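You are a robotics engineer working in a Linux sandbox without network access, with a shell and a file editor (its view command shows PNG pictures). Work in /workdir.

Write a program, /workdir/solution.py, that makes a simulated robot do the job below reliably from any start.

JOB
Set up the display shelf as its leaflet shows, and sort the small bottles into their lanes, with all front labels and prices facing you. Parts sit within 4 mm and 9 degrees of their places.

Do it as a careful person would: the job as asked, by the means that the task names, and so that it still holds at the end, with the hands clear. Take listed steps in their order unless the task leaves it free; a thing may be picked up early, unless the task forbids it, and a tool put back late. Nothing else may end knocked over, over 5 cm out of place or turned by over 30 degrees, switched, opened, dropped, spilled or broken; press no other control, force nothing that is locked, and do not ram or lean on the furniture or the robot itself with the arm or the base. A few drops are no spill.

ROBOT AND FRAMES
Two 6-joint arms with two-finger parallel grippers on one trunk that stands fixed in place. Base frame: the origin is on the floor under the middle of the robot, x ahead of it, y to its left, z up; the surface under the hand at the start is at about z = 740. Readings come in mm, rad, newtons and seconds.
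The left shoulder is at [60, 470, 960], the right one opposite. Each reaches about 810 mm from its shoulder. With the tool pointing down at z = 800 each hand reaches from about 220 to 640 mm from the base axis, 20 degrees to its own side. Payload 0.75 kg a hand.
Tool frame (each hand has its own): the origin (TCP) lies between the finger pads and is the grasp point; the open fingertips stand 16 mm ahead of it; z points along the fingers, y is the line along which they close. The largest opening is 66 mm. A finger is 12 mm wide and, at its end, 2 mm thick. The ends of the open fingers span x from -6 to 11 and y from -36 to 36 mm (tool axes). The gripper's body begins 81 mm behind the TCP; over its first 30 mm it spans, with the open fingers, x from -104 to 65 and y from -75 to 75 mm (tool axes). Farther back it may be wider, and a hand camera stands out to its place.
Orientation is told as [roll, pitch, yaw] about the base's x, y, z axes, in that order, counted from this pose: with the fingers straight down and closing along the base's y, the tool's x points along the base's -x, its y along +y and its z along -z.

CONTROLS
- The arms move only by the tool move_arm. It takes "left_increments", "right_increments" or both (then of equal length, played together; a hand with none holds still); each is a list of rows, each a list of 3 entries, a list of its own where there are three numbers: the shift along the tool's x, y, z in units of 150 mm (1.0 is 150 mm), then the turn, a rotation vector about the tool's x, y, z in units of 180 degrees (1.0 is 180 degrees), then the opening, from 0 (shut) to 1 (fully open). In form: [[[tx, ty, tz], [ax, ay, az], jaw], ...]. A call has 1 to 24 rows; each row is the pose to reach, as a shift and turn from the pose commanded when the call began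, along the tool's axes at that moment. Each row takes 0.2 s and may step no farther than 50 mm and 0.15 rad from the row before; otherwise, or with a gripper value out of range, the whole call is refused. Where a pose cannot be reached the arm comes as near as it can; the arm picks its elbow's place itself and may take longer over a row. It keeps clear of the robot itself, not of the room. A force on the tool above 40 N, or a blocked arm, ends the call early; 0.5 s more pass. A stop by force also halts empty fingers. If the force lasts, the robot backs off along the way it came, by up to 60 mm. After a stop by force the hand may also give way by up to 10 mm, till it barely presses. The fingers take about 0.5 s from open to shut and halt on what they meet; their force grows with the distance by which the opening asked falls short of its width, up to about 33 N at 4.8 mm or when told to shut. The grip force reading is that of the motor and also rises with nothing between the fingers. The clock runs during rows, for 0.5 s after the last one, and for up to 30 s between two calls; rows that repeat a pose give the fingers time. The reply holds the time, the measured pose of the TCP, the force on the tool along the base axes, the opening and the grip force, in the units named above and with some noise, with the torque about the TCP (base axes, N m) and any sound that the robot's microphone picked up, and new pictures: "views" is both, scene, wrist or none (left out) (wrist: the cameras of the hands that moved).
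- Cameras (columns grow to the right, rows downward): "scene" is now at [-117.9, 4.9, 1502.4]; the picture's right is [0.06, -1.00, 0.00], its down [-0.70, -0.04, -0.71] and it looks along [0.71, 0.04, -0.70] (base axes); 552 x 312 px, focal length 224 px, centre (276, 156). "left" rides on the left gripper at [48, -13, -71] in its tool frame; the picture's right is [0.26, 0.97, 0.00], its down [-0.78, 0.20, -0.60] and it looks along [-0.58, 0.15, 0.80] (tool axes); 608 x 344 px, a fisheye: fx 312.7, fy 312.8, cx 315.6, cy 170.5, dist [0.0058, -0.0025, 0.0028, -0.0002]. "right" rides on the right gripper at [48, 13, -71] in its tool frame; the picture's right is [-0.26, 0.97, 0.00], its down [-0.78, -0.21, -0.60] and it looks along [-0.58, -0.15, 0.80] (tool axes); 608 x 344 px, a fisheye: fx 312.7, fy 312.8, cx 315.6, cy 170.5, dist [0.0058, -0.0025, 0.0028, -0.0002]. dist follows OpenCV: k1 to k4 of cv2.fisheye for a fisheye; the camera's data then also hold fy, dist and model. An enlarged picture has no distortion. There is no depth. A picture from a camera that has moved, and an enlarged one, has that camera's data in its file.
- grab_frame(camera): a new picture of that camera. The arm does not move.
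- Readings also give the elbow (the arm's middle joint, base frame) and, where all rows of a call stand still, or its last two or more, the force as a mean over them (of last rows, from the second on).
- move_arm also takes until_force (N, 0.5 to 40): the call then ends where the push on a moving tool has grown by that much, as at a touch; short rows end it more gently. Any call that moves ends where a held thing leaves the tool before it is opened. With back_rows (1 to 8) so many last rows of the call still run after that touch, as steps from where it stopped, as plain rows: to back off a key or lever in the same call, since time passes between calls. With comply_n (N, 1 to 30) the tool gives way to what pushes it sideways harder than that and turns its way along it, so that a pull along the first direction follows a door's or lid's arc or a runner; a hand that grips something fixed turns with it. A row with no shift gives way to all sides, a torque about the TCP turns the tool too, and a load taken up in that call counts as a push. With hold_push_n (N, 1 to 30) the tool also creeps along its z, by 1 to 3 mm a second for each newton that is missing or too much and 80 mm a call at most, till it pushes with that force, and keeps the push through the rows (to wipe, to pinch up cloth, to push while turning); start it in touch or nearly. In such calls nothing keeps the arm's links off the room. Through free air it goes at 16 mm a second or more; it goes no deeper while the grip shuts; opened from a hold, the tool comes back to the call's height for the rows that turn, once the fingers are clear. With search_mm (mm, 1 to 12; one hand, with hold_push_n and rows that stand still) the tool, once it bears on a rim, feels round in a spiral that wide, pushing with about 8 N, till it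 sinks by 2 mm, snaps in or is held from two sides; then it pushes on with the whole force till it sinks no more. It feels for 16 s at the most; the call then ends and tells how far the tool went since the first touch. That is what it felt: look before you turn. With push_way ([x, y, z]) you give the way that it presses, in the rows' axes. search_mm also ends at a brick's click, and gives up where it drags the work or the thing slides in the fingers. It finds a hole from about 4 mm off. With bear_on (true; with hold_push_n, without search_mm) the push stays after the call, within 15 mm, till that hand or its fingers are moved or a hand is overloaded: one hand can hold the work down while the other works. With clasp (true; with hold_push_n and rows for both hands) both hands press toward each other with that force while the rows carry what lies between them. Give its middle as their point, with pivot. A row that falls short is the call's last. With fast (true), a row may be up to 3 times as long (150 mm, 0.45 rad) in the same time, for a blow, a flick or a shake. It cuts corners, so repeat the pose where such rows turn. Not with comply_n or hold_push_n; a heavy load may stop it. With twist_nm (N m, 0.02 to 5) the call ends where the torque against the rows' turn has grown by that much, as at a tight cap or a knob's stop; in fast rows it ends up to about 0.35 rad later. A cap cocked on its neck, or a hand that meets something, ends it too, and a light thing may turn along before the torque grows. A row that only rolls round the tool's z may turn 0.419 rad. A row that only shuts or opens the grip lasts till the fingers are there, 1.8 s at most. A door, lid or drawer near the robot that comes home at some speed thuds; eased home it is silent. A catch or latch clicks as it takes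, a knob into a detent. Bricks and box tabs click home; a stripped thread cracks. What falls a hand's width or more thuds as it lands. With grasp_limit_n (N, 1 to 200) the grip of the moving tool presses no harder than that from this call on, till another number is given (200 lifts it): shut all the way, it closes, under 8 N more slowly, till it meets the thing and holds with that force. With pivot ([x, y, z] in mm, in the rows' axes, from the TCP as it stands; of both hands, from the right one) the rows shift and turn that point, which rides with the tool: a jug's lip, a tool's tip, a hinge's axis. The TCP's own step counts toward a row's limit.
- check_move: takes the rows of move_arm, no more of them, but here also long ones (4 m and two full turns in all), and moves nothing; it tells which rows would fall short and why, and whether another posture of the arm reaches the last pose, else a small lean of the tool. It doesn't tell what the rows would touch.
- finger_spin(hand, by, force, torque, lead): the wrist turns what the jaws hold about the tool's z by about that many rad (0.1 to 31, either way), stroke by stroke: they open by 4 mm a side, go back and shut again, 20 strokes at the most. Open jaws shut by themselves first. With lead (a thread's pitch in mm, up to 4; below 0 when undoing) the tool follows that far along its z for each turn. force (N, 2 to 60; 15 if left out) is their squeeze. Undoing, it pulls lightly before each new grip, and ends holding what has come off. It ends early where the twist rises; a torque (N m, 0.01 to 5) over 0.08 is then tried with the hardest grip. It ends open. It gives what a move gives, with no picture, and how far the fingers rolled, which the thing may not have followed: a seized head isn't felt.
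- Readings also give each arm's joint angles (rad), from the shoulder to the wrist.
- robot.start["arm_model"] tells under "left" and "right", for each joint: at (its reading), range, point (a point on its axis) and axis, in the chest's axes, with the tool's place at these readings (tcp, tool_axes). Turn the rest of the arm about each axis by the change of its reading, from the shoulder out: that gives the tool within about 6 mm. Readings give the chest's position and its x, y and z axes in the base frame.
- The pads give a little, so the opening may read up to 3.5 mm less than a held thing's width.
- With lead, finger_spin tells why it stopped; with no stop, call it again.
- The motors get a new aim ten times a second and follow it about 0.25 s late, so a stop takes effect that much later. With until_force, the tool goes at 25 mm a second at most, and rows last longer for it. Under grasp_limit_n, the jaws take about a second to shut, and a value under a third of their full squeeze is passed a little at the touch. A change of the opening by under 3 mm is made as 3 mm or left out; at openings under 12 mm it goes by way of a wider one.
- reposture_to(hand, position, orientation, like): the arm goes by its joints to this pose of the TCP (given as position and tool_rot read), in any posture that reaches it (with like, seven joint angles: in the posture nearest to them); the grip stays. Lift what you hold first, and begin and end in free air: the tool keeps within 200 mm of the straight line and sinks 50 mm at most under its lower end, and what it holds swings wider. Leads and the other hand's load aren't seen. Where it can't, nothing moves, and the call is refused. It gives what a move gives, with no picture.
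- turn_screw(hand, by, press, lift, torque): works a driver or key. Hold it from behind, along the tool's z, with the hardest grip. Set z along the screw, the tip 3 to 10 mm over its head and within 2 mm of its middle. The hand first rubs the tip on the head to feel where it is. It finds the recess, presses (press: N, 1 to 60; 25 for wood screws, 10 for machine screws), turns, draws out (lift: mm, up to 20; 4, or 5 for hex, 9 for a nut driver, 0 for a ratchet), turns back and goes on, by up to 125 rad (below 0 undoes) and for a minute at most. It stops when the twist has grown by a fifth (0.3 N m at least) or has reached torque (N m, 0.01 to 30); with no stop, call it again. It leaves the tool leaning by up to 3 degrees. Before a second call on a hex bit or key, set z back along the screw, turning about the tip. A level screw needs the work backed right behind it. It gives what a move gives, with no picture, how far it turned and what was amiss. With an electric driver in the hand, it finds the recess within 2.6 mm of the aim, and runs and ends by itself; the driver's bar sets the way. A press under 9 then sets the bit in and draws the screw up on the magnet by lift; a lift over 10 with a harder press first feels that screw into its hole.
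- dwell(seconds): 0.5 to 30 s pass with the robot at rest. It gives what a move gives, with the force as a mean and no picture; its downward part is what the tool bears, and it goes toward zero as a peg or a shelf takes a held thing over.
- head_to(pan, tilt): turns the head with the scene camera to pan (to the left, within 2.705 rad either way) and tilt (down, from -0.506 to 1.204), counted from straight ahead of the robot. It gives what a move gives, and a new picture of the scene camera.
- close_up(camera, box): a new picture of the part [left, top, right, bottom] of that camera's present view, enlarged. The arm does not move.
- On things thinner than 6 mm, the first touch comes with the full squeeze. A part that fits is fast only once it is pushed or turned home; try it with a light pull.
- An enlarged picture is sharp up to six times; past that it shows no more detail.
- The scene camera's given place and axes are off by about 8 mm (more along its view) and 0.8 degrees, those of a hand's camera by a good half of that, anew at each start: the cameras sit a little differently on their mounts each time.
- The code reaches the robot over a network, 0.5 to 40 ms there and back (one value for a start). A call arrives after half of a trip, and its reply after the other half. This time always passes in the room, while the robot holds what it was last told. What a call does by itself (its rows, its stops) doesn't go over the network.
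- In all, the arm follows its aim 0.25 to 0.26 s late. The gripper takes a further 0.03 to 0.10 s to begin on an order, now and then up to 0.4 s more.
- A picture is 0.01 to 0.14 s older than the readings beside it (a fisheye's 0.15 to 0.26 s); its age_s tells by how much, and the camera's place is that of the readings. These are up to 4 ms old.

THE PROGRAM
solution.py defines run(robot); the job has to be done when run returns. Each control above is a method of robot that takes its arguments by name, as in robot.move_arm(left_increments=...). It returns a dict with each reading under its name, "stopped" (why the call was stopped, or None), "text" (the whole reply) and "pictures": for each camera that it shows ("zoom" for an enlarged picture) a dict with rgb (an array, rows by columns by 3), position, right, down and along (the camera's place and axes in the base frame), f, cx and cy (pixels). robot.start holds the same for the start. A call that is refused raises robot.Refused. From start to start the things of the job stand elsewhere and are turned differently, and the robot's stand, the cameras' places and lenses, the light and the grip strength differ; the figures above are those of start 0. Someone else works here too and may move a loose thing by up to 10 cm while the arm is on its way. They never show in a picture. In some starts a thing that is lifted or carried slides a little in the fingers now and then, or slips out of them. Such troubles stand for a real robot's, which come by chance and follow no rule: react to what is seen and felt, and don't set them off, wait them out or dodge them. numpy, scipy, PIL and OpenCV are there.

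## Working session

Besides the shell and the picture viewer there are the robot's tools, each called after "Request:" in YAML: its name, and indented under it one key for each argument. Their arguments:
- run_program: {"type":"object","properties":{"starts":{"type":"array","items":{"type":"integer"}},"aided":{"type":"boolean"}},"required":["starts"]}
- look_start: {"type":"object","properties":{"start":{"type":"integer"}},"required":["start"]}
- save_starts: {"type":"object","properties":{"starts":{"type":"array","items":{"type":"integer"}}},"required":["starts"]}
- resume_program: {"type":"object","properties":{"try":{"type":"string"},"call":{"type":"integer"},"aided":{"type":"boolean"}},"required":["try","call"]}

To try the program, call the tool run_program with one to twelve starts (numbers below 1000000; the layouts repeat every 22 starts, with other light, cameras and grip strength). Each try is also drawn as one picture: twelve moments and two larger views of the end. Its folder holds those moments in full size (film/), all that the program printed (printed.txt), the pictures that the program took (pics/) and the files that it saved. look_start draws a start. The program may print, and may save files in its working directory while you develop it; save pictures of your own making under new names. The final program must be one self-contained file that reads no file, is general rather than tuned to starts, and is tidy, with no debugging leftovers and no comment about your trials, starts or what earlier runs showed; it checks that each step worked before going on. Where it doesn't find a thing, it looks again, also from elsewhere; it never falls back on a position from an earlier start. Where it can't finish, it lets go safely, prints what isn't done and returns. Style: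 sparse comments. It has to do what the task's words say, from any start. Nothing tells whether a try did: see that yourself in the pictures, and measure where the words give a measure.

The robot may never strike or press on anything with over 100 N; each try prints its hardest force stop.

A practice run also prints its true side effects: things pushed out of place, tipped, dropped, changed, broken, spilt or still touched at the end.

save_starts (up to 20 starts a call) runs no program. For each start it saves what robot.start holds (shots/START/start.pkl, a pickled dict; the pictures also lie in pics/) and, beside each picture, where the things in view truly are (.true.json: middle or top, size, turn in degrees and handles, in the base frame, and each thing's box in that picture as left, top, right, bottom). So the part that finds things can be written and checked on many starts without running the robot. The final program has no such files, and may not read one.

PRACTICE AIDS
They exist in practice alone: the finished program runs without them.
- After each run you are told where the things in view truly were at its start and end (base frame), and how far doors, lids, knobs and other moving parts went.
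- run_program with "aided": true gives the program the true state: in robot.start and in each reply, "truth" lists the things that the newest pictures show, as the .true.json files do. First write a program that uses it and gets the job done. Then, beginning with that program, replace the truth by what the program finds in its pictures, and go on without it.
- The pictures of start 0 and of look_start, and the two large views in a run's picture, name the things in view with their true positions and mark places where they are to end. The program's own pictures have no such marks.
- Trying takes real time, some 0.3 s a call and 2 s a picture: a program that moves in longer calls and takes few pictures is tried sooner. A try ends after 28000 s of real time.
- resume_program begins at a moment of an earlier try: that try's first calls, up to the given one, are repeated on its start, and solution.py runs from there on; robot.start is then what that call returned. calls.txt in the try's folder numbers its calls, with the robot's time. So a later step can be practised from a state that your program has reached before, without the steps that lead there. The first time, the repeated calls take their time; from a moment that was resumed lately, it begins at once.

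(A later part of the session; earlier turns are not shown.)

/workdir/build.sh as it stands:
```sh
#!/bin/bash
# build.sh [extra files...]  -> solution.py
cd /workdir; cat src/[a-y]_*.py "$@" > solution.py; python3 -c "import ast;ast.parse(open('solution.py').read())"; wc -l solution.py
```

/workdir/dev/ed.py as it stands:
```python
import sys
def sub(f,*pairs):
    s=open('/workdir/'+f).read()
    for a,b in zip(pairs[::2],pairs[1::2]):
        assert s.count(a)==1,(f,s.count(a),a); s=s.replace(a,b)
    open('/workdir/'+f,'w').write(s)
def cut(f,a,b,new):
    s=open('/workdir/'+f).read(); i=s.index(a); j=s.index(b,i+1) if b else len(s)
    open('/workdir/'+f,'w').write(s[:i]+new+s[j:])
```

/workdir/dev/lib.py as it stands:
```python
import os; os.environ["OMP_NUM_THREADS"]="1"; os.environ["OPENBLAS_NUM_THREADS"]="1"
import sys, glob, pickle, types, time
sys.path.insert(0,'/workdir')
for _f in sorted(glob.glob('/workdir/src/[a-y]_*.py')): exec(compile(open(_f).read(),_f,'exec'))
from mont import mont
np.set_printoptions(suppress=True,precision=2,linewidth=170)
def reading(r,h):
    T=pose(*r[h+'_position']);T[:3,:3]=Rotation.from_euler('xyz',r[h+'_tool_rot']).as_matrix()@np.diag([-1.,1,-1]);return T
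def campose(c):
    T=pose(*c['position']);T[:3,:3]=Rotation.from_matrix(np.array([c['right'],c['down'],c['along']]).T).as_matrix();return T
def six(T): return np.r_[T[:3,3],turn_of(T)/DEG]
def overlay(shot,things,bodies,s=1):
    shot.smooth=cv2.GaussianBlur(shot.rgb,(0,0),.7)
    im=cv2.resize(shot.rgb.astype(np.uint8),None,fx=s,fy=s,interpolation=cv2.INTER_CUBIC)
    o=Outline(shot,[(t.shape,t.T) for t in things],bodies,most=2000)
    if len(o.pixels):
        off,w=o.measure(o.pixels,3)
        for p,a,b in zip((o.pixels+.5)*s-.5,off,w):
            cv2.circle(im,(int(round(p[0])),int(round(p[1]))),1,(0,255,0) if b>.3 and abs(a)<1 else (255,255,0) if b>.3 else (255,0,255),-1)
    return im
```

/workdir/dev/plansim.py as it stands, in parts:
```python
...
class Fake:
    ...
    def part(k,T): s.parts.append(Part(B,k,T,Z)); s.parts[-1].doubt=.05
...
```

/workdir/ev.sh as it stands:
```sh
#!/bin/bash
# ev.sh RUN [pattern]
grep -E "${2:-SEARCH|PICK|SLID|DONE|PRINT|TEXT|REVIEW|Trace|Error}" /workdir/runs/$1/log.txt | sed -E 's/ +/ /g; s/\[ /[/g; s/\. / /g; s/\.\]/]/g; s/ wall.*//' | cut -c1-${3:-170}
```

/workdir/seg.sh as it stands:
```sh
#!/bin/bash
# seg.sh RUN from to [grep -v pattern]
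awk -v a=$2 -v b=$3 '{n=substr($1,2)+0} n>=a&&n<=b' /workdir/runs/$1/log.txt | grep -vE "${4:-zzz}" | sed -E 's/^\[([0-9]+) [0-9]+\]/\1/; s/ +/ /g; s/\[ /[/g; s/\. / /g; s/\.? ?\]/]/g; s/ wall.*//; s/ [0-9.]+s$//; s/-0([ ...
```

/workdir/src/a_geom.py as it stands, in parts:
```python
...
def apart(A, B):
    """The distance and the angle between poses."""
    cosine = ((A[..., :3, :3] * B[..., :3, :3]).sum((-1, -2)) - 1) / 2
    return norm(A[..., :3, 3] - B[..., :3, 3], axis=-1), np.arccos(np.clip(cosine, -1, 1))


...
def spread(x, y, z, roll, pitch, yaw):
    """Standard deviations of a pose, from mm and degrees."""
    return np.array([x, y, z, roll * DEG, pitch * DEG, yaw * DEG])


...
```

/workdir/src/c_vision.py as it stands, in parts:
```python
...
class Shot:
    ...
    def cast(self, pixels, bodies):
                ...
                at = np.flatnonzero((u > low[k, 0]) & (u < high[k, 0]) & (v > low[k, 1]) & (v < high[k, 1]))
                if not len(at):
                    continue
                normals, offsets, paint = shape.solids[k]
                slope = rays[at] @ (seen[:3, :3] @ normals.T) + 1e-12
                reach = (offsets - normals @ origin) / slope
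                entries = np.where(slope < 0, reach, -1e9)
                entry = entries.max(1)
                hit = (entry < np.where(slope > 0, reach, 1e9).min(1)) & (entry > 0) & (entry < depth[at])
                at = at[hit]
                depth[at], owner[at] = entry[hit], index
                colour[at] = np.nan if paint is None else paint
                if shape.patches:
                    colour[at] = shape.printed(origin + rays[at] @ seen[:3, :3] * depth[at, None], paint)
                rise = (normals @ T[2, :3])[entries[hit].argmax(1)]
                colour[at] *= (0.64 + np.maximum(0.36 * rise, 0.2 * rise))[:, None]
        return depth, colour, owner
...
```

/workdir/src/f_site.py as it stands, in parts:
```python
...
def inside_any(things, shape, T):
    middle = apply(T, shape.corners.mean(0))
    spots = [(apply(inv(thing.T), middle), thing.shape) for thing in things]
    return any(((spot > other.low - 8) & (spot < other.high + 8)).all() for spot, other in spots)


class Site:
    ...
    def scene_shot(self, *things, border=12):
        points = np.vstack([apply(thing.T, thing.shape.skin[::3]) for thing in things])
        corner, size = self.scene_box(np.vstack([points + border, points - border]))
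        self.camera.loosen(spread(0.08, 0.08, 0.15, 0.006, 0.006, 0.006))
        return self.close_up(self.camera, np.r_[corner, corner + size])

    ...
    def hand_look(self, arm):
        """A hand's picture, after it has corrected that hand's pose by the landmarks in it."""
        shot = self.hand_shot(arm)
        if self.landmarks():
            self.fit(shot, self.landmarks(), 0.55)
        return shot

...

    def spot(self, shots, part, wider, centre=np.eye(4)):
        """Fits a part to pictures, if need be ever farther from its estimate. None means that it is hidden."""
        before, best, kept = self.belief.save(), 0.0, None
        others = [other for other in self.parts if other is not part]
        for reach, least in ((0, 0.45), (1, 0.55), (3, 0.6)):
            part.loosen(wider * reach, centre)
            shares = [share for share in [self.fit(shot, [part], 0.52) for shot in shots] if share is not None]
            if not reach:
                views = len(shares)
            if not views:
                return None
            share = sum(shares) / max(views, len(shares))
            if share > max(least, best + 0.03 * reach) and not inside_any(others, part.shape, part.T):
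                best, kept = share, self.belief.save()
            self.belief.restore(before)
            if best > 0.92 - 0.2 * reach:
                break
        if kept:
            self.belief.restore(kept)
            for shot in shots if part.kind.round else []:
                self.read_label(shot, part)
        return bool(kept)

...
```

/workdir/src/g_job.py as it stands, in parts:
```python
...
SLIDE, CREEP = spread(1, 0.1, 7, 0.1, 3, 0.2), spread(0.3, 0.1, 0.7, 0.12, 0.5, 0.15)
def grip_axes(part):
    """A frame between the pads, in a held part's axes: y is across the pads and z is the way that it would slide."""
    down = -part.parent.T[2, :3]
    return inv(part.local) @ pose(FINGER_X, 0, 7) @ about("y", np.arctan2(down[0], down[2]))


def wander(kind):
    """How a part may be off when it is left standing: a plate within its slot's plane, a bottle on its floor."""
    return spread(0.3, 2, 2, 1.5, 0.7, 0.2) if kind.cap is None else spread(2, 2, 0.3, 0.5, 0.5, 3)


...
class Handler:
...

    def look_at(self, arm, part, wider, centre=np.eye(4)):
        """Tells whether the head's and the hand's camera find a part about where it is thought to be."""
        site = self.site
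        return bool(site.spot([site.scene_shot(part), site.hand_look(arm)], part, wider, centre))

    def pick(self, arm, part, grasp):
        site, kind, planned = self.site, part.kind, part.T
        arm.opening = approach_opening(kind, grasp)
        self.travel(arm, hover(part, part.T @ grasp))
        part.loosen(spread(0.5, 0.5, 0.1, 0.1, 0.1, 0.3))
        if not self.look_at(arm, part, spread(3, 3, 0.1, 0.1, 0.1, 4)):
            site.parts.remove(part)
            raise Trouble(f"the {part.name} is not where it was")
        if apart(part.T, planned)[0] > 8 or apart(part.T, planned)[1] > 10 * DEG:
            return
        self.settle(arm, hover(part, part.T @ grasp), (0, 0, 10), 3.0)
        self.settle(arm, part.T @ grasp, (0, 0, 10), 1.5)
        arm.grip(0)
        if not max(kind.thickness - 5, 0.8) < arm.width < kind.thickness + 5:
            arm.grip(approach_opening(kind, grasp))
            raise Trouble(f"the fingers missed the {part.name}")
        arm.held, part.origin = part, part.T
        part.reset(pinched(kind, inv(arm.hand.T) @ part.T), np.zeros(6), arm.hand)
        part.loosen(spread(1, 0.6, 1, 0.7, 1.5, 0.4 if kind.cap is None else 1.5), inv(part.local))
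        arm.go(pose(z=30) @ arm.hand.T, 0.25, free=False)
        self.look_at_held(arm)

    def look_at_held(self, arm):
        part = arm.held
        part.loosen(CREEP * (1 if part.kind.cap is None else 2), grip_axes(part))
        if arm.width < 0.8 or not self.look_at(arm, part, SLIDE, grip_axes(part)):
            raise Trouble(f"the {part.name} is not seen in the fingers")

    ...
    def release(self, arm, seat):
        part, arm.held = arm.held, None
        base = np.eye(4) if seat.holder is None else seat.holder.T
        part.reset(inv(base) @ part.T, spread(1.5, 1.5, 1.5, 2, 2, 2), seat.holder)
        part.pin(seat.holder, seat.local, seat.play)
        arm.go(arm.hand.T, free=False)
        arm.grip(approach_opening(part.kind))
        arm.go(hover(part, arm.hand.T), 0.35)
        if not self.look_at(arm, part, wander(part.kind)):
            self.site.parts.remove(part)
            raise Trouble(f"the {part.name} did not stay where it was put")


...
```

Request:
run_program:
  starts: [88,100,96,105,107,90]
  aided: true

```text
start 88: the program ran to its end; ended at 306 s after 264 calls; force stops 0; side effects: none; picture: runs/015_start88/film.png
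truly, at the start (base frame, mm): lane divider middle [298.0, 275.0, 775.0], turned -107.0 degrees; lane divider middle [330.0, 265.0, 775.0], turned -107.0 degrees; lane divider middle [363.0, 255.0, 775.0], turned -107.0 degrees; front guard middle [679.0, 77.0, 768.0], turned -88.0 degrees; toilet cleaner ticket middle [436.0, -293.0, 771.0], turned -96.0 degrees; bathroom cleaner ticket middle [399.0, -193.0, 771.0], turned -96.0 degrees; bleach ticket middle [389.0, -288.0, 771.0], turned -96.0 degrees; floor cleaner ticket middle [447.0, -198.0, 771.0], turned -96.0 degrees; small bleach bottle middle [573.0, 516.0, 837.0], turned 53.0 degrees; small toilet cleaner bottle middle [577.0, 429.0, 829.0], turned -79.0 degrees; small floor cleaner bottle middle [582.0, 340.0, 829.0], turned 85.0 degrees; small bathroom cleaner bottle middle [651.0, 520.0, 829.0], turned -101.0 degrees; small toilet cleaner bottle middle [656.0, 431.0, 829.0], turned 108.0 degrees; small bleach bottle middle [660.0, 344.0, 837.0], turned -157.0 degrees; small bathroom cleaner bottle middle [567.0, -182.0, 829.0], turned 95.0 degrees; small floor cleaner bottle middle [565.0, -270.0, 829.0], turned -101.0 degrees
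truly, at the end (base frame, mm): lane divider middle [546.0, 143.0, 783.0], turned -180.0 degrees; lane divider middle [545.0, 65.0, 783.0], turned -180.0 degrees; lane divider middle [546.0, -13.0, 783.0], turned 0.0 degrees; front guard middle [458.0, 66.0, 776.0], turned -90.0 degrees; toilet cleaner ticket middle [436.0, -293.0, 771.0], turned -96.0 degrees; bathroom cleaner ticket middle [399.0, -193.0, 771.0], turned -96.0 degrees; bleach ticket middle [389.0, -288.0, 771.0], turned -96.0 degrees; floor cleaner ticket middle [447.0, -198.0, 771.0], turned -96.0 degrees; small bleach bottle middle [573.0, 516.0, 837.0], turned 53.0 degrees; small toilet cleaner bottle middle [577.0, 429.0, 829.0], turned -79.0 degrees; small floor cleaner bottle middle [582.0, 340.0, 829.0], turned 85.0 degrees; small bathroom cleaner bottle middle [651.0, 520.0, 829.0], turned -101.0 degrees; small toilet cleaner bottle middle [656.0, 431.0, 829.0], turned 108.0 degrees; small bleach bottle middle [660.0, 344.0, 837.0], turned -157.0 degrees; small bathroom cleaner bottle middle [567.0, -182.0, 829.0], turned 95.0 degrees; small floor cleaner bottle middle [565.0, -270.0, 829.0], turned -101.0 degrees
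Stopped: the front guard does not get in its slot.
Not done: the front guard in its slot, the toilet cleaner ticket at lane 1, the bathroom cleaner ticket at lane 2, the bleach ticket at lane 3, the fl

start 100: the program ran to its end; ended at 365 s after 318 calls; force stops 0; side effects: none; picture: runs/015_start100/film.png
truly, at the start (base frame, mm): lane divider middle [393.0, 374.0, 775.0], turned -90.0 degrees; lane divider middle [427.0, 374.0, 775.0], turned -90.0 degrees; lane divider middle [461.0, 374.0, 775.0], turned -90.0 degrees; front guard middle [682.0, 80.0, 768.0], turned -89.0 degrees; toilet cleaner ticket middle [384.0, -265.0, 771.0], turned -74.0 degrees; bathroom cleaner ticket middle [312.0, -186.0, 771.0], turned -74.0 degrees; bleach ticket middle [338.0, -278.0, 771.0], turned -74.0 degrees; floor cleaner ticket middle [359.0, -173.0, 771.0], turned -74.0 degrees; small bleach bottle middle [571.0, 501.0, 837.0], turned 58.0 degrees; small toilet cleaner bottle middle [583.0, 416.0, 829.0], turned -74.0 degrees; small floor cleaner bottle middle [596.0, 327.0, 829.0], turned 90.0 degrees; small bathroom cleaner bottle middle [648.0, 513.0, 829.0], turned -96.0 degrees; small toilet cleaner bottle middle [661.0, 425.0, 829.0], turned 113.0 degrees; small bleach bottle middle [674.0, 339.0, 837.0], turned -152.0 degrees; small bathroom cleaner bottle middle [585.0, -172.0, 829.0], turned 94.0 degrees; small floor cleaner bottle middle [582.0, -260.0, 829.0], turned -102.0 degrees
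truly, at the end (base frame, mm): lane divider middle [546.0, -13.0, 783.0], turned 0.0 degrees; lane divider middle [545.0, 143.0, 783.0], turned -180.0 degrees; lane divider middle [545.0, 65.0, 783.0], turned -180.0 degrees; front guard middle [458.0, 65.0, 776.0], turned -90.0 degrees; toilet cleaner ticket middle [384.0, -265.0, 771.0], turned -74.0 degrees; bathroom cleaner ticket middle [312.0, -186.0, 771.0], turned -74.0 degrees; bleach ticket middle [338.0, -278.0, 771.0], turned -74.0 degrees; floor cleaner ticket middle [359.0, -173.0, 771.0], turned -74.0 degrees; small bleach bottle middle [571.0, 501.0, 837.0], turned 58.0 degrees; small toilet cleaner bottle middle [583.0, 416.0, 829.0], turned -74.0 degrees; small floor cleaner bottle middle [596.0, 327.0, 829.0], turned 90.0 degrees; small bathroom cleaner bottle middle [648.0, 513.0, 829.0], turned -96.0 degrees; small toilet cleaner bottle middle [661.0, 425.0, 829.0], turned 113.0 degrees; small bleach bottle middle [674.0, 339.0, 837.0], turned -152.0 degrees; small bathroom cleaner bottle middle [585.0, -172.0, 829.0], turned 94.0 degrees; small floor cleaner bottle middle [582.0, -260.0, 829.0], turned -102.0 degrees
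Stopped: the front guard does not get in its slot.
Not done: the front guard in its slot, the toilet cleaner ticket at lane 1, the bathroom cleaner ticket at lane 2, the bleach ticket at lane 3, the fl

start 96: the program ran to its end; ended at 316 s after 264 calls; force stops 0; side effects: none; picture: runs/015_start96/film.png
truly, at the start (base frame, mm): lane divider middle [393.0, 337.0, 775.0], turned -87.0 degrees; lane divider middle [427.0, 339.0, 775.0], turned -87.0 degrees; lane divider middle [461.0, 342.0, 775.0], turned -87.0 degrees; front guard middle [633.0, 15.0, 768.0], turned -92.0 degrees; toilet cleaner ticket middle [315.0, -300.0, 771.0], turned -87.0 degrees; bathroom cleaner ticket middle [262.0, -207.0, 771.0], turned -87.0 degrees; bleach ticket middle [267.0, -303.0, 771.0], turned -87.0 degrees; floor cleaner ticket middle [310.0, -204.0, 771.0], turned -87.0 degrees; small bleach bottle middle [544.0, 442.0, 837.0], turned 48.0 degrees; small toilet cleaner bottle middle [541.0, 355.0, 829.0], turned -84.0 degrees; small floor cleaner bottle middle [538.0, 266.0, 829.0], turned 80.0 degrees; small bathroom cleaner bottle middle [621.0, 440.0, 829.0], turned -106.0 degrees; small toilet cleaner bottle middle [619.0, 351.0, 829.0], turned 103.0 degrees; small bleach bottle middle [616.0, 264.0, 837.0], turned -162.0 degrees; small bathroom cleaner bottle middle [539.0, -236.0, 829.0], turned 101.0 degrees; small floor cleaner bottle middle [546.0, -324.0, 829.0], turned -95.0 degrees
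truly, at the end (base frame, mm): lane divider middle [495.0, -63.0, 783.0], turned 0.0 degrees; lane divider middle [494.0, 15.0, 783.0], turned -180.0 degrees; lane divider middle [494.0, 93.0, 783.0], turned -180.0 degrees; front guard middle [408.0, 15.0, 776.0], turned -90.0 degrees; toilet cleaner ticket middle [315.0, -300.0, 771.0], turned -87.0 degrees; bathroom cleaner ticket middle [262.0, -207.0, 771.0], turned -87.0 degrees; bleach ticket middle [267.0, -303.0, 771.0], turned -87.0 degrees; floor cleaner ticket middle [310.0, -204.0, 771.0], turned -87.0 degrees; small bleach bottle middle [544.0, 442.0, 837.0], turned 48.0 degrees; small toilet cleaner bottle middle [541.0, 355.0, 829.0], turned -84.0 degrees; small floor cleaner bottle middle [538.0, 266.0, 829.0], turned 80.0 degrees; small bathroom cleaner bottle middle [621.0, 440.0, 829.0], turned -106.0 degrees; small toilet cleaner bottle middle [619.0, 351.0, 829.0], turned 103.0 degrees; small bleach bottle middle [616.0, 264.0, 837.0], turned -162.0 degrees; small bathroom cleaner bottle middle [539.0, -236.0, 829.0], turned 101.0 degrees; small floor cleaner bottle middle [546.0, -324.0, 829.0], turned -95.0 degrees
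Stopped: the front guard does not get in its slot.
Not done: the front guard in its slot, the toilet cleaner ticket at lane 1, the bathroom cleaner ticket at lane 2, the bleach ticket at lane 3, the fl

start 105: the program ran to its end; ended at 317 s after 276 calls; force stops 0; side effects: none; picture: runs/015_start105/film.png
truly, at the start (base frame, mm): lane divider middle [308.0, 309.0, 775.0], turned -91.0 degrees; lane divider middle [342.0, 309.0, 775.0], turned -91.0 degrees; lane divider middle [376.0, 308.0, 775.0], turned -91.0 degrees; front guard middle [652.0, 22.0, 768.0], turned -87.0 degrees; toilet cleaner ticket middle [410.0, -357.0, 771.0], turned -70.0 degrees; bathroom cleaner ticket middle [332.0, -283.0, 771.0], turned -70.0 degrees; bleach ticket middle [364.0, -374.0, 771.0], turned -70.0 degrees; floor cleaner ticket middle [377.0, -267.0, 771.0], turned -70.0 degrees; small bleach bottle middle [562.0, 457.0, 837.0], turned 44.0 degrees; small toilet cleaner bottle middle [553.0, 370.0, 829.0], turned -88.0 degrees; small floor cleaner bottle middle [545.0, 281.0, 829.0], turned 76.0 degrees; small bathroom cleaner bottle middle [640.0, 449.0, 829.0], turned -110.0 degrees; small toilet cleaner bottle middle [631.0, 360.0, 829.0], turned 99.0 degrees; small bleach bottle middle [622.0, 274.0, 837.0], turned -166.0 degrees; small bathroom cleaner bottle middle [516.0, -222.0, 829.0], turned 96.0 degrees; small floor cleaner bottle middle [516.0, -310.0, 829.0], turned -100.0 degrees
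truly, at the end (base frame, mm): lane divider middle [495.0, -63.0, 783.0], turned 0.0 degrees; lane divider middle [494.0, 93.0, 783.0], turned -180.0 degrees; lane divider middle [495.0, 15.0, 783.0], turned -180.0 degrees; front guard middle [408.0, 15.0, 776.0], turned -90.0 degrees; toilet cleaner ticket middle [410.0, -357.0, 771.0], turned -70.0 degrees; bathroom cleaner ticket middle [332.0, -283.0, 771.0], turned -70.0 degrees; bleach ticket middle [364.0, -374.0, 771.0], turned -70.0 degrees; floor cleaner ticket middle [377.0, -267.0, 771.0], turned -70.0 degrees; small bleach bottle middle [562.0, 457.0, 837.0], turned 44.0 degrees; small toilet cleaner bottle middle [553.0, 370.0, 829.0], turned -88.0 degrees; small floor cleaner bottle middle [545.0, 281.0, 829.0], turned 76.0 degrees; small bathroom cleaner bottle middle [640.0, 449.0, 829.0], turned -110.0 degrees; small toilet cleaner bottle middle [631.0, 360.0, 829.0], turned 99.0 degrees; small bleach bottle middle [622.0, 274.0, 837.0], turned -166.0 degrees; small bathroom cleaner bottle middle [516.0, -222.0, 829.0], turned 96.0 degrees; small floor cleaner bottle middle [516.0, -310.0, 829.0], turned -100.0 degrees
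Stopped: the front guard does not get in its slot.
Not done: the front guard in its slot, the toilet cleaner ticket at lane 1, the bathroom cleaner ticket at lane 2, the bleach ticket at lane 3, the fl

start 107: the program ran to its end; ended at 130 s after 104 calls; force stops 0; side effects: none; picture: runs/015_start107/film.png
truly, at the start (base frame, mm): lane divider middle [319.0, 366.0, 775.0], turned -103.0 degrees; lane divider middle [353.0, 359.0, 775.0], turned -103.0 degrees; lane divider middle [386.0, 351.0, 775.0], turned -103.0 degrees; front guard middle [644.0, 63.0, 768.0], turned -90.0 degrees; toilet cleaner ticket middle [424.0, -296.0, 771.0], turned -90.0 degrees; bathroom cleaner ticket middle [376.0, -200.0, 771.0], turned -90.0 degrees; bleach ticket middle [376.0, -296.0, 771.0], turned -90.0 degrees; floor cleaner ticket middle [424.0, -200.0, 771.0], turned -90.0 degrees; small bleach bottle middle [523.0, 486.0, 837.0], turned 55.0 degrees; small toilet cleaner bottle middle [529.0, 400.0, 829.0], turned -77.0 degrees; small floor cleaner bottle middle [537.0, 311.0, 829.0], turned 87.0 degrees; small bathroom cleaner bottle middle [600.0, 493.0, 829.0], turned -99.0 degrees; small toilet cleaner bottle middle [608.0, 404.0, 829.0], turned 110.0 degrees; small bleach bottle middle [615.0, 317.0, 837.0], turned -155.0 degrees; small bathroom cleaner bottle middle [516.0, -172.0, 829.0], turned 96.0 degrees; small floor cleaner bottle middle [516.0, -260.0, 829.0], turned -100.0 degrees
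truly, at the end (base frame, mm): lane divider middle [319.0, 366.0, 775.0], turned -103.0 degrees; lane divider middle [353.0, 359.0, 775.0], turned -103.0 degrees; lane divider middle [490.0, -13.0, 790.0], turned 1.0 degrees; front guard middle [644.0, 63.0, 768.0], turned -90.0 degrees; toilet cleaner ticket middle [424.0, -296.0, 771.0], turned -90.0 degrees; bathroom cleaner ticket middle [376.0, -200.0, 771.0], turned -90.0 degrees; bleach ticket middle [376.0, -296.0, 771.0], turned -90.0 degrees; floor cleaner ticket middle [424.0, -200.0, 771.0], turned -90.0 degrees; small bleach bottle middle [523.0, 486.0, 837.0], turned 55.0 degrees; small toilet cleaner bottle middle [529.0, 400.0, 829.0], turned -77.0 degrees; small floor cleaner bottle middle [537.0, 311.0, 829.0], turned 87.0 degrees; small bathroom cleaner bottle middle [600.0, 493.0, 829.0], turned -99.0 degrees; small toilet cleaner bottle middle [608.0, 404.0, 829.0], turned 110.0 degrees; small bleach bottle middle [615.0, 317.0, 837.0], turned -155.0 degrees; small bathroom cleaner bottle middle [516.0, -172.0, 829.0], turned 96.0 degrees; small floor cleaner bottle middle [516.0, -260.0, 829.0], turned -100.0 degrees
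Stopped: the divider does not get right of lane 3.
Not done: the divider right of lane 3, the divider right of lane 2, the divider right of lane 1, the front guard in its slot, the toilet cleaner ticke

start 90: the program ran to its end; ended at 326 s after 287 calls; force stops 0; side effects: none; picture: runs/015_start90/film.png
truly, at the start (base frame, mm): lane divider middle [338.0, 462.0, 775.0], turned -89.0 degrees; lane divider middle [372.0, 462.0, 775.0], turned -89.0 degrees; lane divider middle [406.0, 463.0, 775.0], turned -89.0 degrees; front guard middle [637.0, 179.0, 768.0], turned -89.0 degrees; toilet cleaner ticket middle [383.0, -162.0, 771.0], turned -66.0 degrees; bathroom cleaner ticket middle [300.0, -95.0, 771.0], turned -66.0 degrees; bleach ticket middle [339.0, -182.0, 771.0], turned -66.0 degrees; floor cleaner ticket middle [343.0, -75.0, 771.0], turned -66.0 degrees; small bleach bottle middle [539.0, 603.0, 837.0], turned 43.0 degrees; small toilet cleaner bottle middle [529.0, 517.0, 829.0], turned -89.0 degrees; small floor cleaner bottle middle [518.0, 428.0, 829.0], turned 75.0 degrees; small bathroom cleaner bottle middle [617.0, 593.0, 829.0], turned -111.0 degrees; small toilet cleaner bottle middle [606.0, 505.0, 829.0], turned 98.0 degrees; small bleach bottle middle [596.0, 419.0, 837.0], turned -167.0 degrees; small bathroom cleaner bottle middle [546.0, -84.0, 829.0], turned 102.0 degrees; small floor cleaner bottle middle [554.0, -172.0, 829.0], turned -94.0 degrees
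truly, at the end (base frame, mm): lane divider middle [495.0, 243.0, 783.0], turned 0.0 degrees; lane divider middle [496.0, 165.0, 783.0], turned 0.0 degrees; lane divider middle [496.0, 87.0, 783.0], turned -180.0 degrees; front guard middle [408.0, 165.0, 776.0], turned -90.0 degrees; toilet cleaner ticket middle [383.0, -162.0, 771.0], turned -66.0 degrees; bathroom cleaner ticket middle [300.0, -95.0, 771.0], turned -66.0 degrees; bleach ticket middle [339.0, -182.0, 771.0], turned -66.0 degrees; floor cleaner ticket middle [343.0, -75.0, 771.0], turned -66.0 degrees; small bleach bottle middle [539.0, 603.0, 837.0], turned 43.0 degrees; small toilet cleaner bottle middle [529.0, 517.0, 829.0], turned -89.0 degrees; small floor cleaner bottle middle [518.0, 428.0, 829.0], turned 75.0 degrees; small bathroom cleaner bottle middle [617.0, 593.0, 829.0], turned -111.0 degrees; small toilet cleaner bottle middle [606.0, 505.0, 829.0], turned 98.0 degrees; small bleach bottle middle [596.0, 419.0, 837.0], turned -167.0 degrees; small bathroom cleaner bottle middle [546.0, -84.0, 829.0], turned 102.0 degrees; small floor cleaner bottle middle [554.0, -172.0, 829.0], turned -94.0 degrees
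Stopped: the front guard does not get in its slot.
Not done: the front guard in its slot, the toilet cleaner ticket at lane 1, the bathroom cleaner ticket at lane 2, the bleach ticket at lane 3, the fl
```

```bash
cd /workdir; ./ev.sh 015_start96 | tail -18; n=$(grep -n "PRINT" runs/015_start96/log.txt | head -1 | cut -d: -f1); sed -n "$((n-14)),$((n))p" runs/015_start96/log.txt | cut -c1-150; echo; ./ev.sh 015_start107 | tail -12
```

```text
[42 12] SEARCH 10011 True 7 set() [0 1 2 3]
[60 75] PICK left divider [391 335 748 -0 -0 3] tool z [0.08, -0.64, -0.76] x [0.0, -0.77, 0.64] at [-1 57 34] room 0.33
[98 136] DONE divider [-0.4 -0.5 -0.1 0 -0 -0 ] est-true [-2.3 -3.9 0 ] yaw -0 tilt 0/0
[98 136] PICK left divider [425 336 748 -0 -0 3] tool z [-0.0, 0.17, -0.98] x [0.06, -0.98, -0.17] at [0 -23 39] room 0.49
[142 194] DONE divider [-0.3 0 -0 0 0.3 0.3] est-true [-1.9 -3.2 1.1] yaw 0 tilt 0/0
[142 194] PICK left divider [459 338 748 -0 -0 3] tool z [0.15, 0.18, -0.97] x [0.08, -0.98, -0.17] at [-5 2 38] room 0.47
[177 233] DONE divider [-0.3 0.1 -0 0 0 0.4] est-true [-1.8 -3 1.1] yaw 0 tilt 0/0
[177 233] PICK left front guard [631 12 748 -0 -1 -2] tool z [0.19, -0.35, -0.92] x [0.11, 0.94, -0.33] at [-5 111 37] room 0.07
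[198 259] PRINT Trouble: the front guard is not seen in the fingers.
[209 267] PRINT Trouble: the front guard is not seen in the fingers.
[219 276] PRINT Trouble: the front guard is not seen in the fingers.
[232 285] PRINT Trouble: the front guard is not seen in the fingers.
[245 296] PRINT Trouble: the front guard is not seen in the fingers.
[258 306] PRINT Trouble: the front guard is not seen in the fingers.
[259 308] PRINT Stopped: the front guard does not get in its slot.
[264 316] PRINT Not done: the front guard in its slot, the toilet cleaner ticket at lane 1, the bathroom cleaner ticket at lane 2, the bleach ticket at lane 3, the floor 
[194 255]    fit scene front guard 0.97 [ 0.1 -0.1  1.7 -0.1 -0.5 -0. ] est-true [-2.1 -4.1  0.2] yaw 0 tilt 0/1 0.0s
[194 255]    fit left front guard 0.85 [-0.1  0.  -0.1 -0.   0.  -0. ] est-true [-2.2 -4.   0.2] yaw 0 tilt 0/1 0.0s
[194 255]    fit scene front guard 0.97 [ 0.1 -0.1  1.7 -0.1 -0.5  0. ] est-true [-2.1 -4.1  0.3] yaw 0 tilt 0/1 0.1s
[194 255]    fit left front guard 0.85 [-0.3  0.1 -0.1 -0.1 -0.  -0.1] est-true [-2.3 -4.   0.3] yaw 0 tilt 1/1 0.0s
[194 255]   put
[195 258]       go left [404. 124. 836.] err [-0.3 -0.   0.2] [ 0.1  0.2 -0.4] w 2.9 
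[196 259]       go left [404. 124. 836.] err [ 0.2  0.2 -0.2] [-0.  0. -0.] w 2.9 
[198 259]    fit left 4 things 0.75 [-0.1  0.1  0.2  0.   0.  -0. ]  0.1s
[198 259]    fit scene front guard 0.97 [-0.1 -0.1 -0.3 -0.1 -0.2 -0. ] est-true [-2.6 -3.6  0.2] yaw 0 tilt 0/1 0.0s
[198 259]    fit left front guard 0.91 [ 0.1  0.  -0.1  0.1  0.1  0.1] est-true [-2.4 -3.6  0. ] yaw 0 tilt 0/1 0.0s
[198 259]    fit scene front guard 0.97 [ 0.  -0.1 -0.4 -0.1 -0.2 -0. ] est-true [-2.6 -3.7  0.1] yaw 0 tilt 0/1 0.0s
[198 259]    fit left front guard 0.93 [ 0.1  0.1 -0.1  0.1  0.1  0.1] est-true [-2.4 -3.6 -0.1] yaw 0 tilt 0/1 0.0s
[198 259]    fit scene front guard 0.97 [-0.  -0.1 -0.2 -0.2 -0.3 -0.1] est-true [-2.7 -3.6  0.2] yaw -0 tilt 0/1 0.1s
[198 259]    fit left front guard 0.93 [ 0.2  0.1 -0.3  0.2  0.2  0.2] est-true [-2.4 -3.6 -0.1] yaw 0 tilt 0/1 0.0s
[198 259] PRINT Trouble: the front guard is not seen in the fingers.

[42 13] SEARCH 10011 True 7 set() [0 1 2 3]
[60 77] PICK left divider [376 358 748 -0 -0 -14] tool z [-0.07, -0.33, -0.94] x [0.22, 0.91, -0.34] at [0 49 39] room 0.40
[78 105] PRINT Trouble: the divider is not seen in the fingers.
[82 108] PRINT Trouble: the divider is not seen in the fingers.
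[86 110] PRINT Trouble: the divider is not seen in the fingers.
[90 113] PRINT Trouble: the divider is not seen in the fingers.
[94 115] PRINT Trouble: the divider is not seen in the fingers.
[98 118] PRINT Trouble: the divider is not seen in the fingers.
[99 119] PRINT Stopped: the divider does not get right of lane 3.
[104 130] PRINT Not done: the divider right of lane 3, the divider right of lane 2, the divider right of lane 1, the front guard in its slot, the toilet cleaner ticket at
```

```bash
cd /workdir && ./seg.sh 015_start107 44 78 "zzz" 140; cd dev; rm -f ../m*.png; python3 snap.py 015_start107 1 77 78 78r
```

```text
44 fit left .6 [14.7 -.4 -13.2 0 .3 -.2]
44 fit left 4 things .87 [8.3 -7.6 -5.2 0 .3 -.7]
45 go left [387 242 900] err [-1.7 1.7 -2.2] [.6 .6 0] w 65.9 
46 fit left .7 [0 0 0 0 0 0]
46 fit left 4 things .83 [.5 -.8 0 .1 .1 .1]
47 go left [337 112 890] err [1.2 -.9 1.7] [-.2 -.2 -.2] w 65.9 
48 fit left .65 [0 0 0 0 0 0]
48 fit left 4 things .9 [.5 -.7 -.2 .1 -.1 -.1]
49 go left [327 192 850] err [.9 -.1 1.4] [-.1 -.3 -.2] w 65.9 
50 fit left .64 [0 0 0 0 0 0]
50 fit left 4 things .88 [.4 .2 -.1 0 0 -.1]
51 go left [250 540 1080] err [-2.4 -.7 1.8] [.3 -.2 .2] w 65.9 
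53 go right [326 -38 930] err [-2 .5 -2.5] [-.3 .1 .1] w 65.9 
54 fit right .64 [2.3 1.9 -10.4 -.3 .1 .1]
54 fit right 4 things .71 [6.5 -14.7 -5.2 -3.2 -1 -.2]
55 go right [386 -98 900] err [-.1 -.1 -4.9] [-.4 .4 -.3] w 65.9 
56 fit right .68 [0 0 0 0 0 0]
56 fit right 4 things .73 [.4 -.5 -.5 .2 -.1 -.1]
57 go right [337 32 890] err [1.4 -1.7 -.7] [-.2 0 .4] w 65.9 
58 fit right .72 [0 0 0 0 0 0]
58 fit right 4 things .75 [.8 .6 0 0 -.1 .1]
59 go right [326 -48 850] err [0 -.7 2.6] [0 -.2 .2] w 65.9 
60 fit right .63 [0 0 0 0 0 0]
60 fit right 4 things .81 [.1 .4 -.2 0 0 -.2]
60 plan divider 8.5
60 plan divider 8.8
60 plan divider 8.4
60 PICK left divider [376 358 748 0 0 -14] tool z [-.07, -.33, -.94] x [.22, .91, -.34] at [0 49 39] room .40
61 go right [250 -540 1080] err [-.5 .6 .7] [-.1 -.3 -.3] w 65.9 
63 go left [387 406 850] err [.6 -.2 -1.8] [.3 .3 .3] w 15.2 
64 go left [387 406 835] err [.1 .7 -.3] [.1 0 .1] w 15.2 
66 fit left 4 things .81 [.3 -.8 -1 0 .1 .2]
66 fit scene divider .97 [.1 .1 0 0 -.1 0] e [-10.2 6.9 .6] yaw -1 tilt 0/0
66 fit left divider .79 [0 0 -.1 0 .1 .1] e [-10.1 6.8 .5] yaw 0 tilt 0/0
66 fit scene divider .96 [.1 .1 0 0 -.1 -.1] e [-10.2 6.9 .6] yaw -1 tilt 0/0
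66 fit left divider .78 [0 0 -.1 .1 .1 .2] e [-10.1 6.8 .5] yaw 0 tilt 0/0
67 go left [387 405 787] err [.8 .5 -.1] [.1 .1 -.4] w 15.2 
68 grip left 0 3.0 33.0 shift [.1 -.5 .5 0 0 -.1]
69 go left [388 406 816] err [1.2 -.9 1] [-.3 -.4 -.1] w 3.0 F[-.1, -.1, -6.2]
71 fit left 4 things .73 [-.1 -.2 .1 0 0 0]
71 fit scene divider .98 [.2 -.2 .7 -.4 -.2 -.1] e [-10 6.9 1.2] yaw -1 tilt 1/0
71 fit left divider None FAIL e [-10 6.9 1.2] yaw -1 tilt 1/0
71 plan divider 6.5
71 CARRY left divider [483 -7 757 0 0 90]
72 go left [389 405 847] err [1.1 -.5 1.5] [-.2 -.5 .1] w 3.0 
74 fit left 4 things .75 [0 0 .2 0 0 0]
74 fit scene divider .98 [0 -.1 .1 0 -.1 0] e [-10.7 6 .8] yaw -1 tilt 2/1
74 fit left divider None FAIL e [-10.7 6 .8] yaw -1 tilt 2/1
75 go left [409 199 852] err [.4 .5 -.3] [-.3 .1 -.1] w 3.0 
76 go left [429 -7 855] err [-.9 1.4 -3.8] [.1 .1 .5] w 3.0 
76 go left [429 -7 855] err [-.9 1.4 -3.8] [.1 .1 .5] w 3.0 
78 fit left 4 things .82 [0 0 -.1 .1 0 0]
78 fit scene divider None FAIL e [-10.6 5.9 1.3] yaw -1 tilt 0/0
78 fit left divider None FAIL e [-10.6 5.9 1.3] yaw -1 tilt 0/0
78 PRINT Trouble: the divider is not seen in the fingers.
```

View /workdir/m.png

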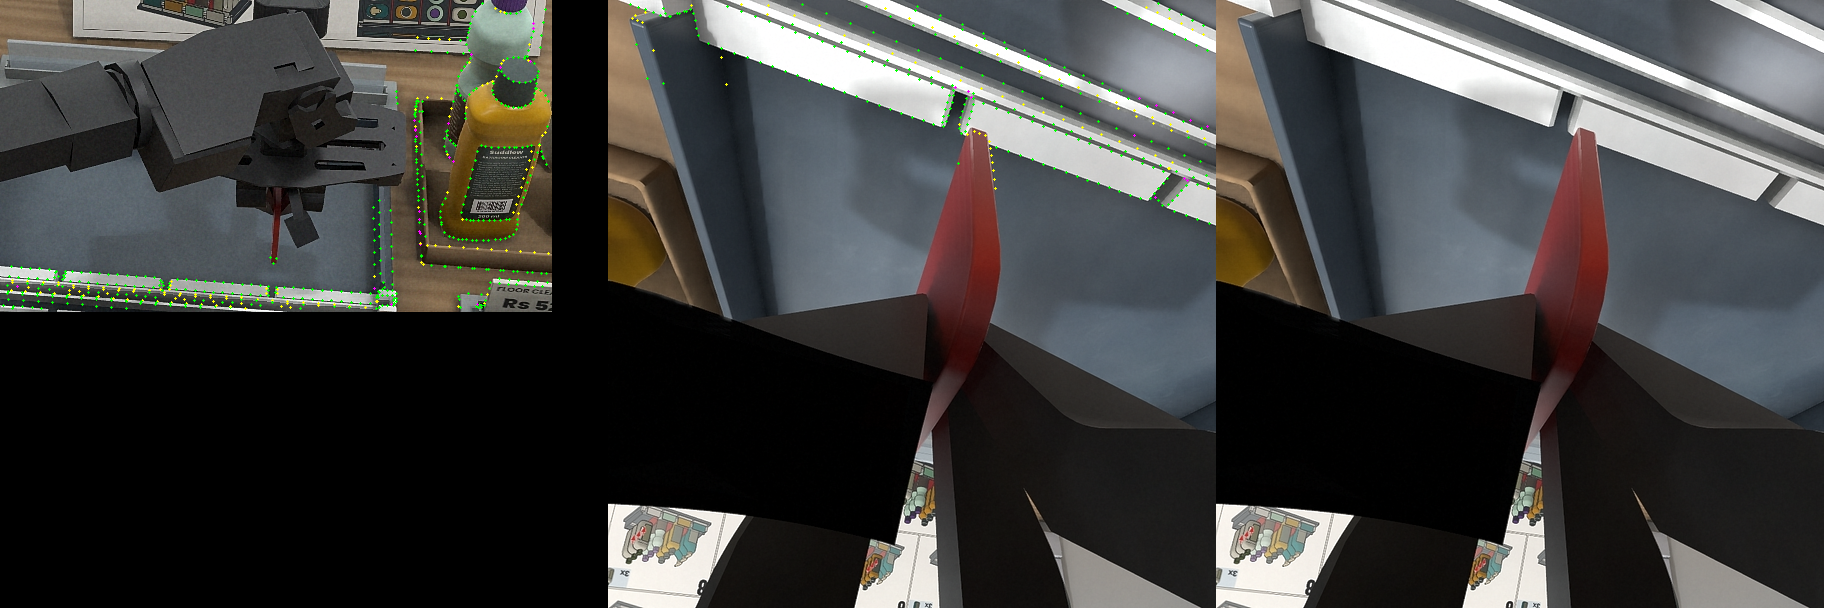

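```bash
cd /workdir/dev && python3 - <<'E'
from ed import *
sub('src/c_vision.py','& (entry > 0) &','& (entry > 12) &')
sub('src/f_site.py','def spot(self, shots, part, wider, centre=np.eye(4)):','def spot(self, shots, part, wider, centre=np.eye(4), least=0.45):',
'''        for reach, least in ((0, 0.45), (1, 0.55), (3, 0.6)):''','''        for reach, needed in ((0, least), (1, 0.55), (3, 0.6)):''',
'''            if share > max(least, best + 0.03 * reach) and not inside_any(others, part.shape, part.T):''',
'''            if share > max(needed, best + 0.03 * reach) and all(apart(other.T, part.T)[0] > 15 for other in others):''')
sub('src/g_job.py','''    def look_at(self, arm, part, wider, centre=np.eye(4)):
        """Tells whether the head's and the hand's camera find a part about where it is thought to be."""
        site = self.site
        return bool(site.spot([site.scene_shot(part), site.hand_look(arm)], part, wider, centre))
''','''    def misses(self, arm, part, *leeway):
        """Looks at a part with the head's and the hand's camera; tells whether it is missing where it should show."""
        site = self.site
        return site.spot([site.scene_shot(part), site.hand_look(arm)], part, *leeway) is False
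''','if not self.look_at(arm, part, spread(3, 3, 0.1, 0.1, 0.1, 4)):','if self.misses(arm, part, spread(3, 3, 0.1, 0.1, 0.1, 4)):',
'not self.look_at(arm, part, SLIDE, grip_axes(part))','self.misses(arm, part, SLIDE, grip_axes(part), 0.3)','if not self.look_at(arm, part, wander(part.kind)):','if self.misses(arm, part, wander(part.kind)):')
E
rm -f ../m*.png; python3 snap.py 015_start107 1 78 66; cd ..; for s in 88 100 96 105 90; do ./ev.sh 015_start$s "SLID|TEXT|PICK.*guard" 150; done; ./seg.sh 015_start88 178 196 "things|scene" 130
```

```text
[166 215] PICK left front guard [673 61 748 0 -1 1] tool z [0.26, -0.34, -0.9] x [0.08, 0.94, -0.33] at [-6 139 37] room 0.10
[179 231] SLID [1.3 6.4 -22.2 10.3 -0.7 0.3]
[221 276] PICK left front guard [683 81 748 0 -1 1] tool z [0.31, -0.34, -0.89] x [0.09, 0.94, -0.32] at [-6 111 37] room 0.04
[177 233] PICK left front guard [631 12 748 -0 -1 -2] tool z [0.19, -0.35, -0.92] x [0.11, 0.94, -0.33] at [-5 111 37] room 0.07
[168 218] PICK left front guard [642 25 748 0 -1 3] tool z [0.27, -0.33, -0.91] x [0.04, 0.94, -0.33] at [-6 111 37] room 0.06
[178 232] SLID [-1.3 2.3 -7.9 4.7 0.2 -0.7]
[197 240] PICK left front guard [639 194 748 -0 -1 2] tool z [0.07, -0.34, -0.94] x [0.01, -0.94, 0.34] at [-2 34 35] room 0.09
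179 fit left front guard .46 FAIL
179 fit left front guard .77 [.1 .2 -.4 -.1 -.1 0] e [-6.8 -16 .5] yaw -2 tilt 17/17
179 SLID [1.3 6.4 -22.2 10.3 -.7 .3]
179 plan front guard 7.1
179 CARRY left front guard [451 52 757 0 0 -1]
180 go left [662 195 910] err [-2 .8 -1.1] [.1 .6 .4] w 3.0 
182 fit left front guard .89 [0 0 0 0 .1 0] e [-7 -16.1 .3] yaw -1 tilt 17/17
182 fit left front guard .88 [0 -.1 0 .1 .1 0] e [-6.8 -16 .2] yaw -1 tilt 17/17
183 go left [450 192 880] err [5.3 -.8 1.8] [.3 -.5 -.1] w 3.0 
185 fit left front guard .97 [-.1 .1 -.1 -.1 0 0] e [-5.9 -13.4 0] yaw 0 tilt 2/1
185 put
186 go left [452 193 835] err [-.2 .5 -1.9] [.2 .1 -.3] w 3.0 
187 go left [452 193 835] err [1.2 -.1 2.4] [-.4 -.3 .3] w 3.0 
188 go left [452 193 835] err [.2 -.4 -.4] [-.2 0 .3] w 3.0 
190 fit left front guard .89 [0 0 0 0 0 0] e [-6.8 -13.4 .5] yaw 0 tilt 0/1
190 fit left front guard .88 [-.1 0 .1 0 .1 0] e [-6.8 -13.5 .4] yaw 0 tilt 0/1
190 fit left front guard .86 [-.1 0 .1 -.1 .1 0] e [-6.7 -13.4 .4] yaw 0 tilt 1/1
190 PRINT Trouble: the front guard is not seen in the fingers.
191 grip left 0 3.0 32.4 shift [-.1 .2 0 .1 0 .1]
191 plan front guard 6.8
191 CARRY left front guard [451 52 757 0 0 -1]
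192 go left [453 193 880] err [.4 -1.2 2.6] [0 -.1 -.2] w 3.0 
194 fit left front guard .96 [-.1 0 .1 0 .1 0] e [-6.6 -12.6 .1] yaw -1 tilt 1/0
195 go left [450 193 880] err [-.1 .4 .3] [-.1 .1 -.1] w 3.0 
```

View /workdir/m.png

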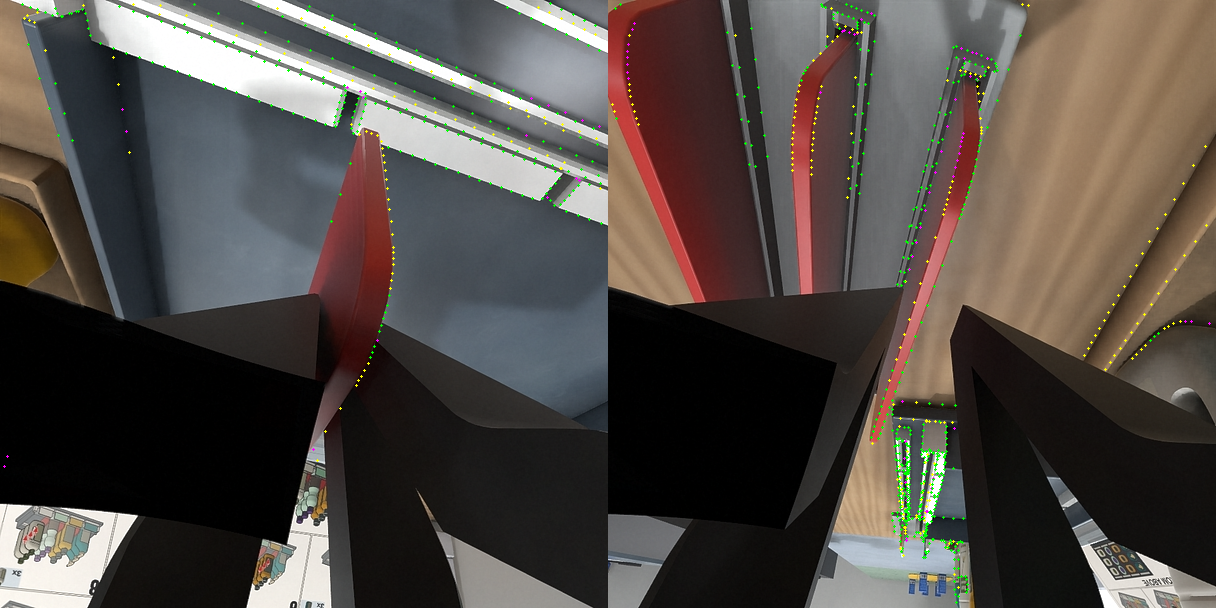

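```bash
cd /workdir && ./build.sh dev/debug.py && python3 -m pyflakes solution.py 2>/dev/null | head; rm -rf runs/015_start*/pics
```

```text
1882 solution.py
```

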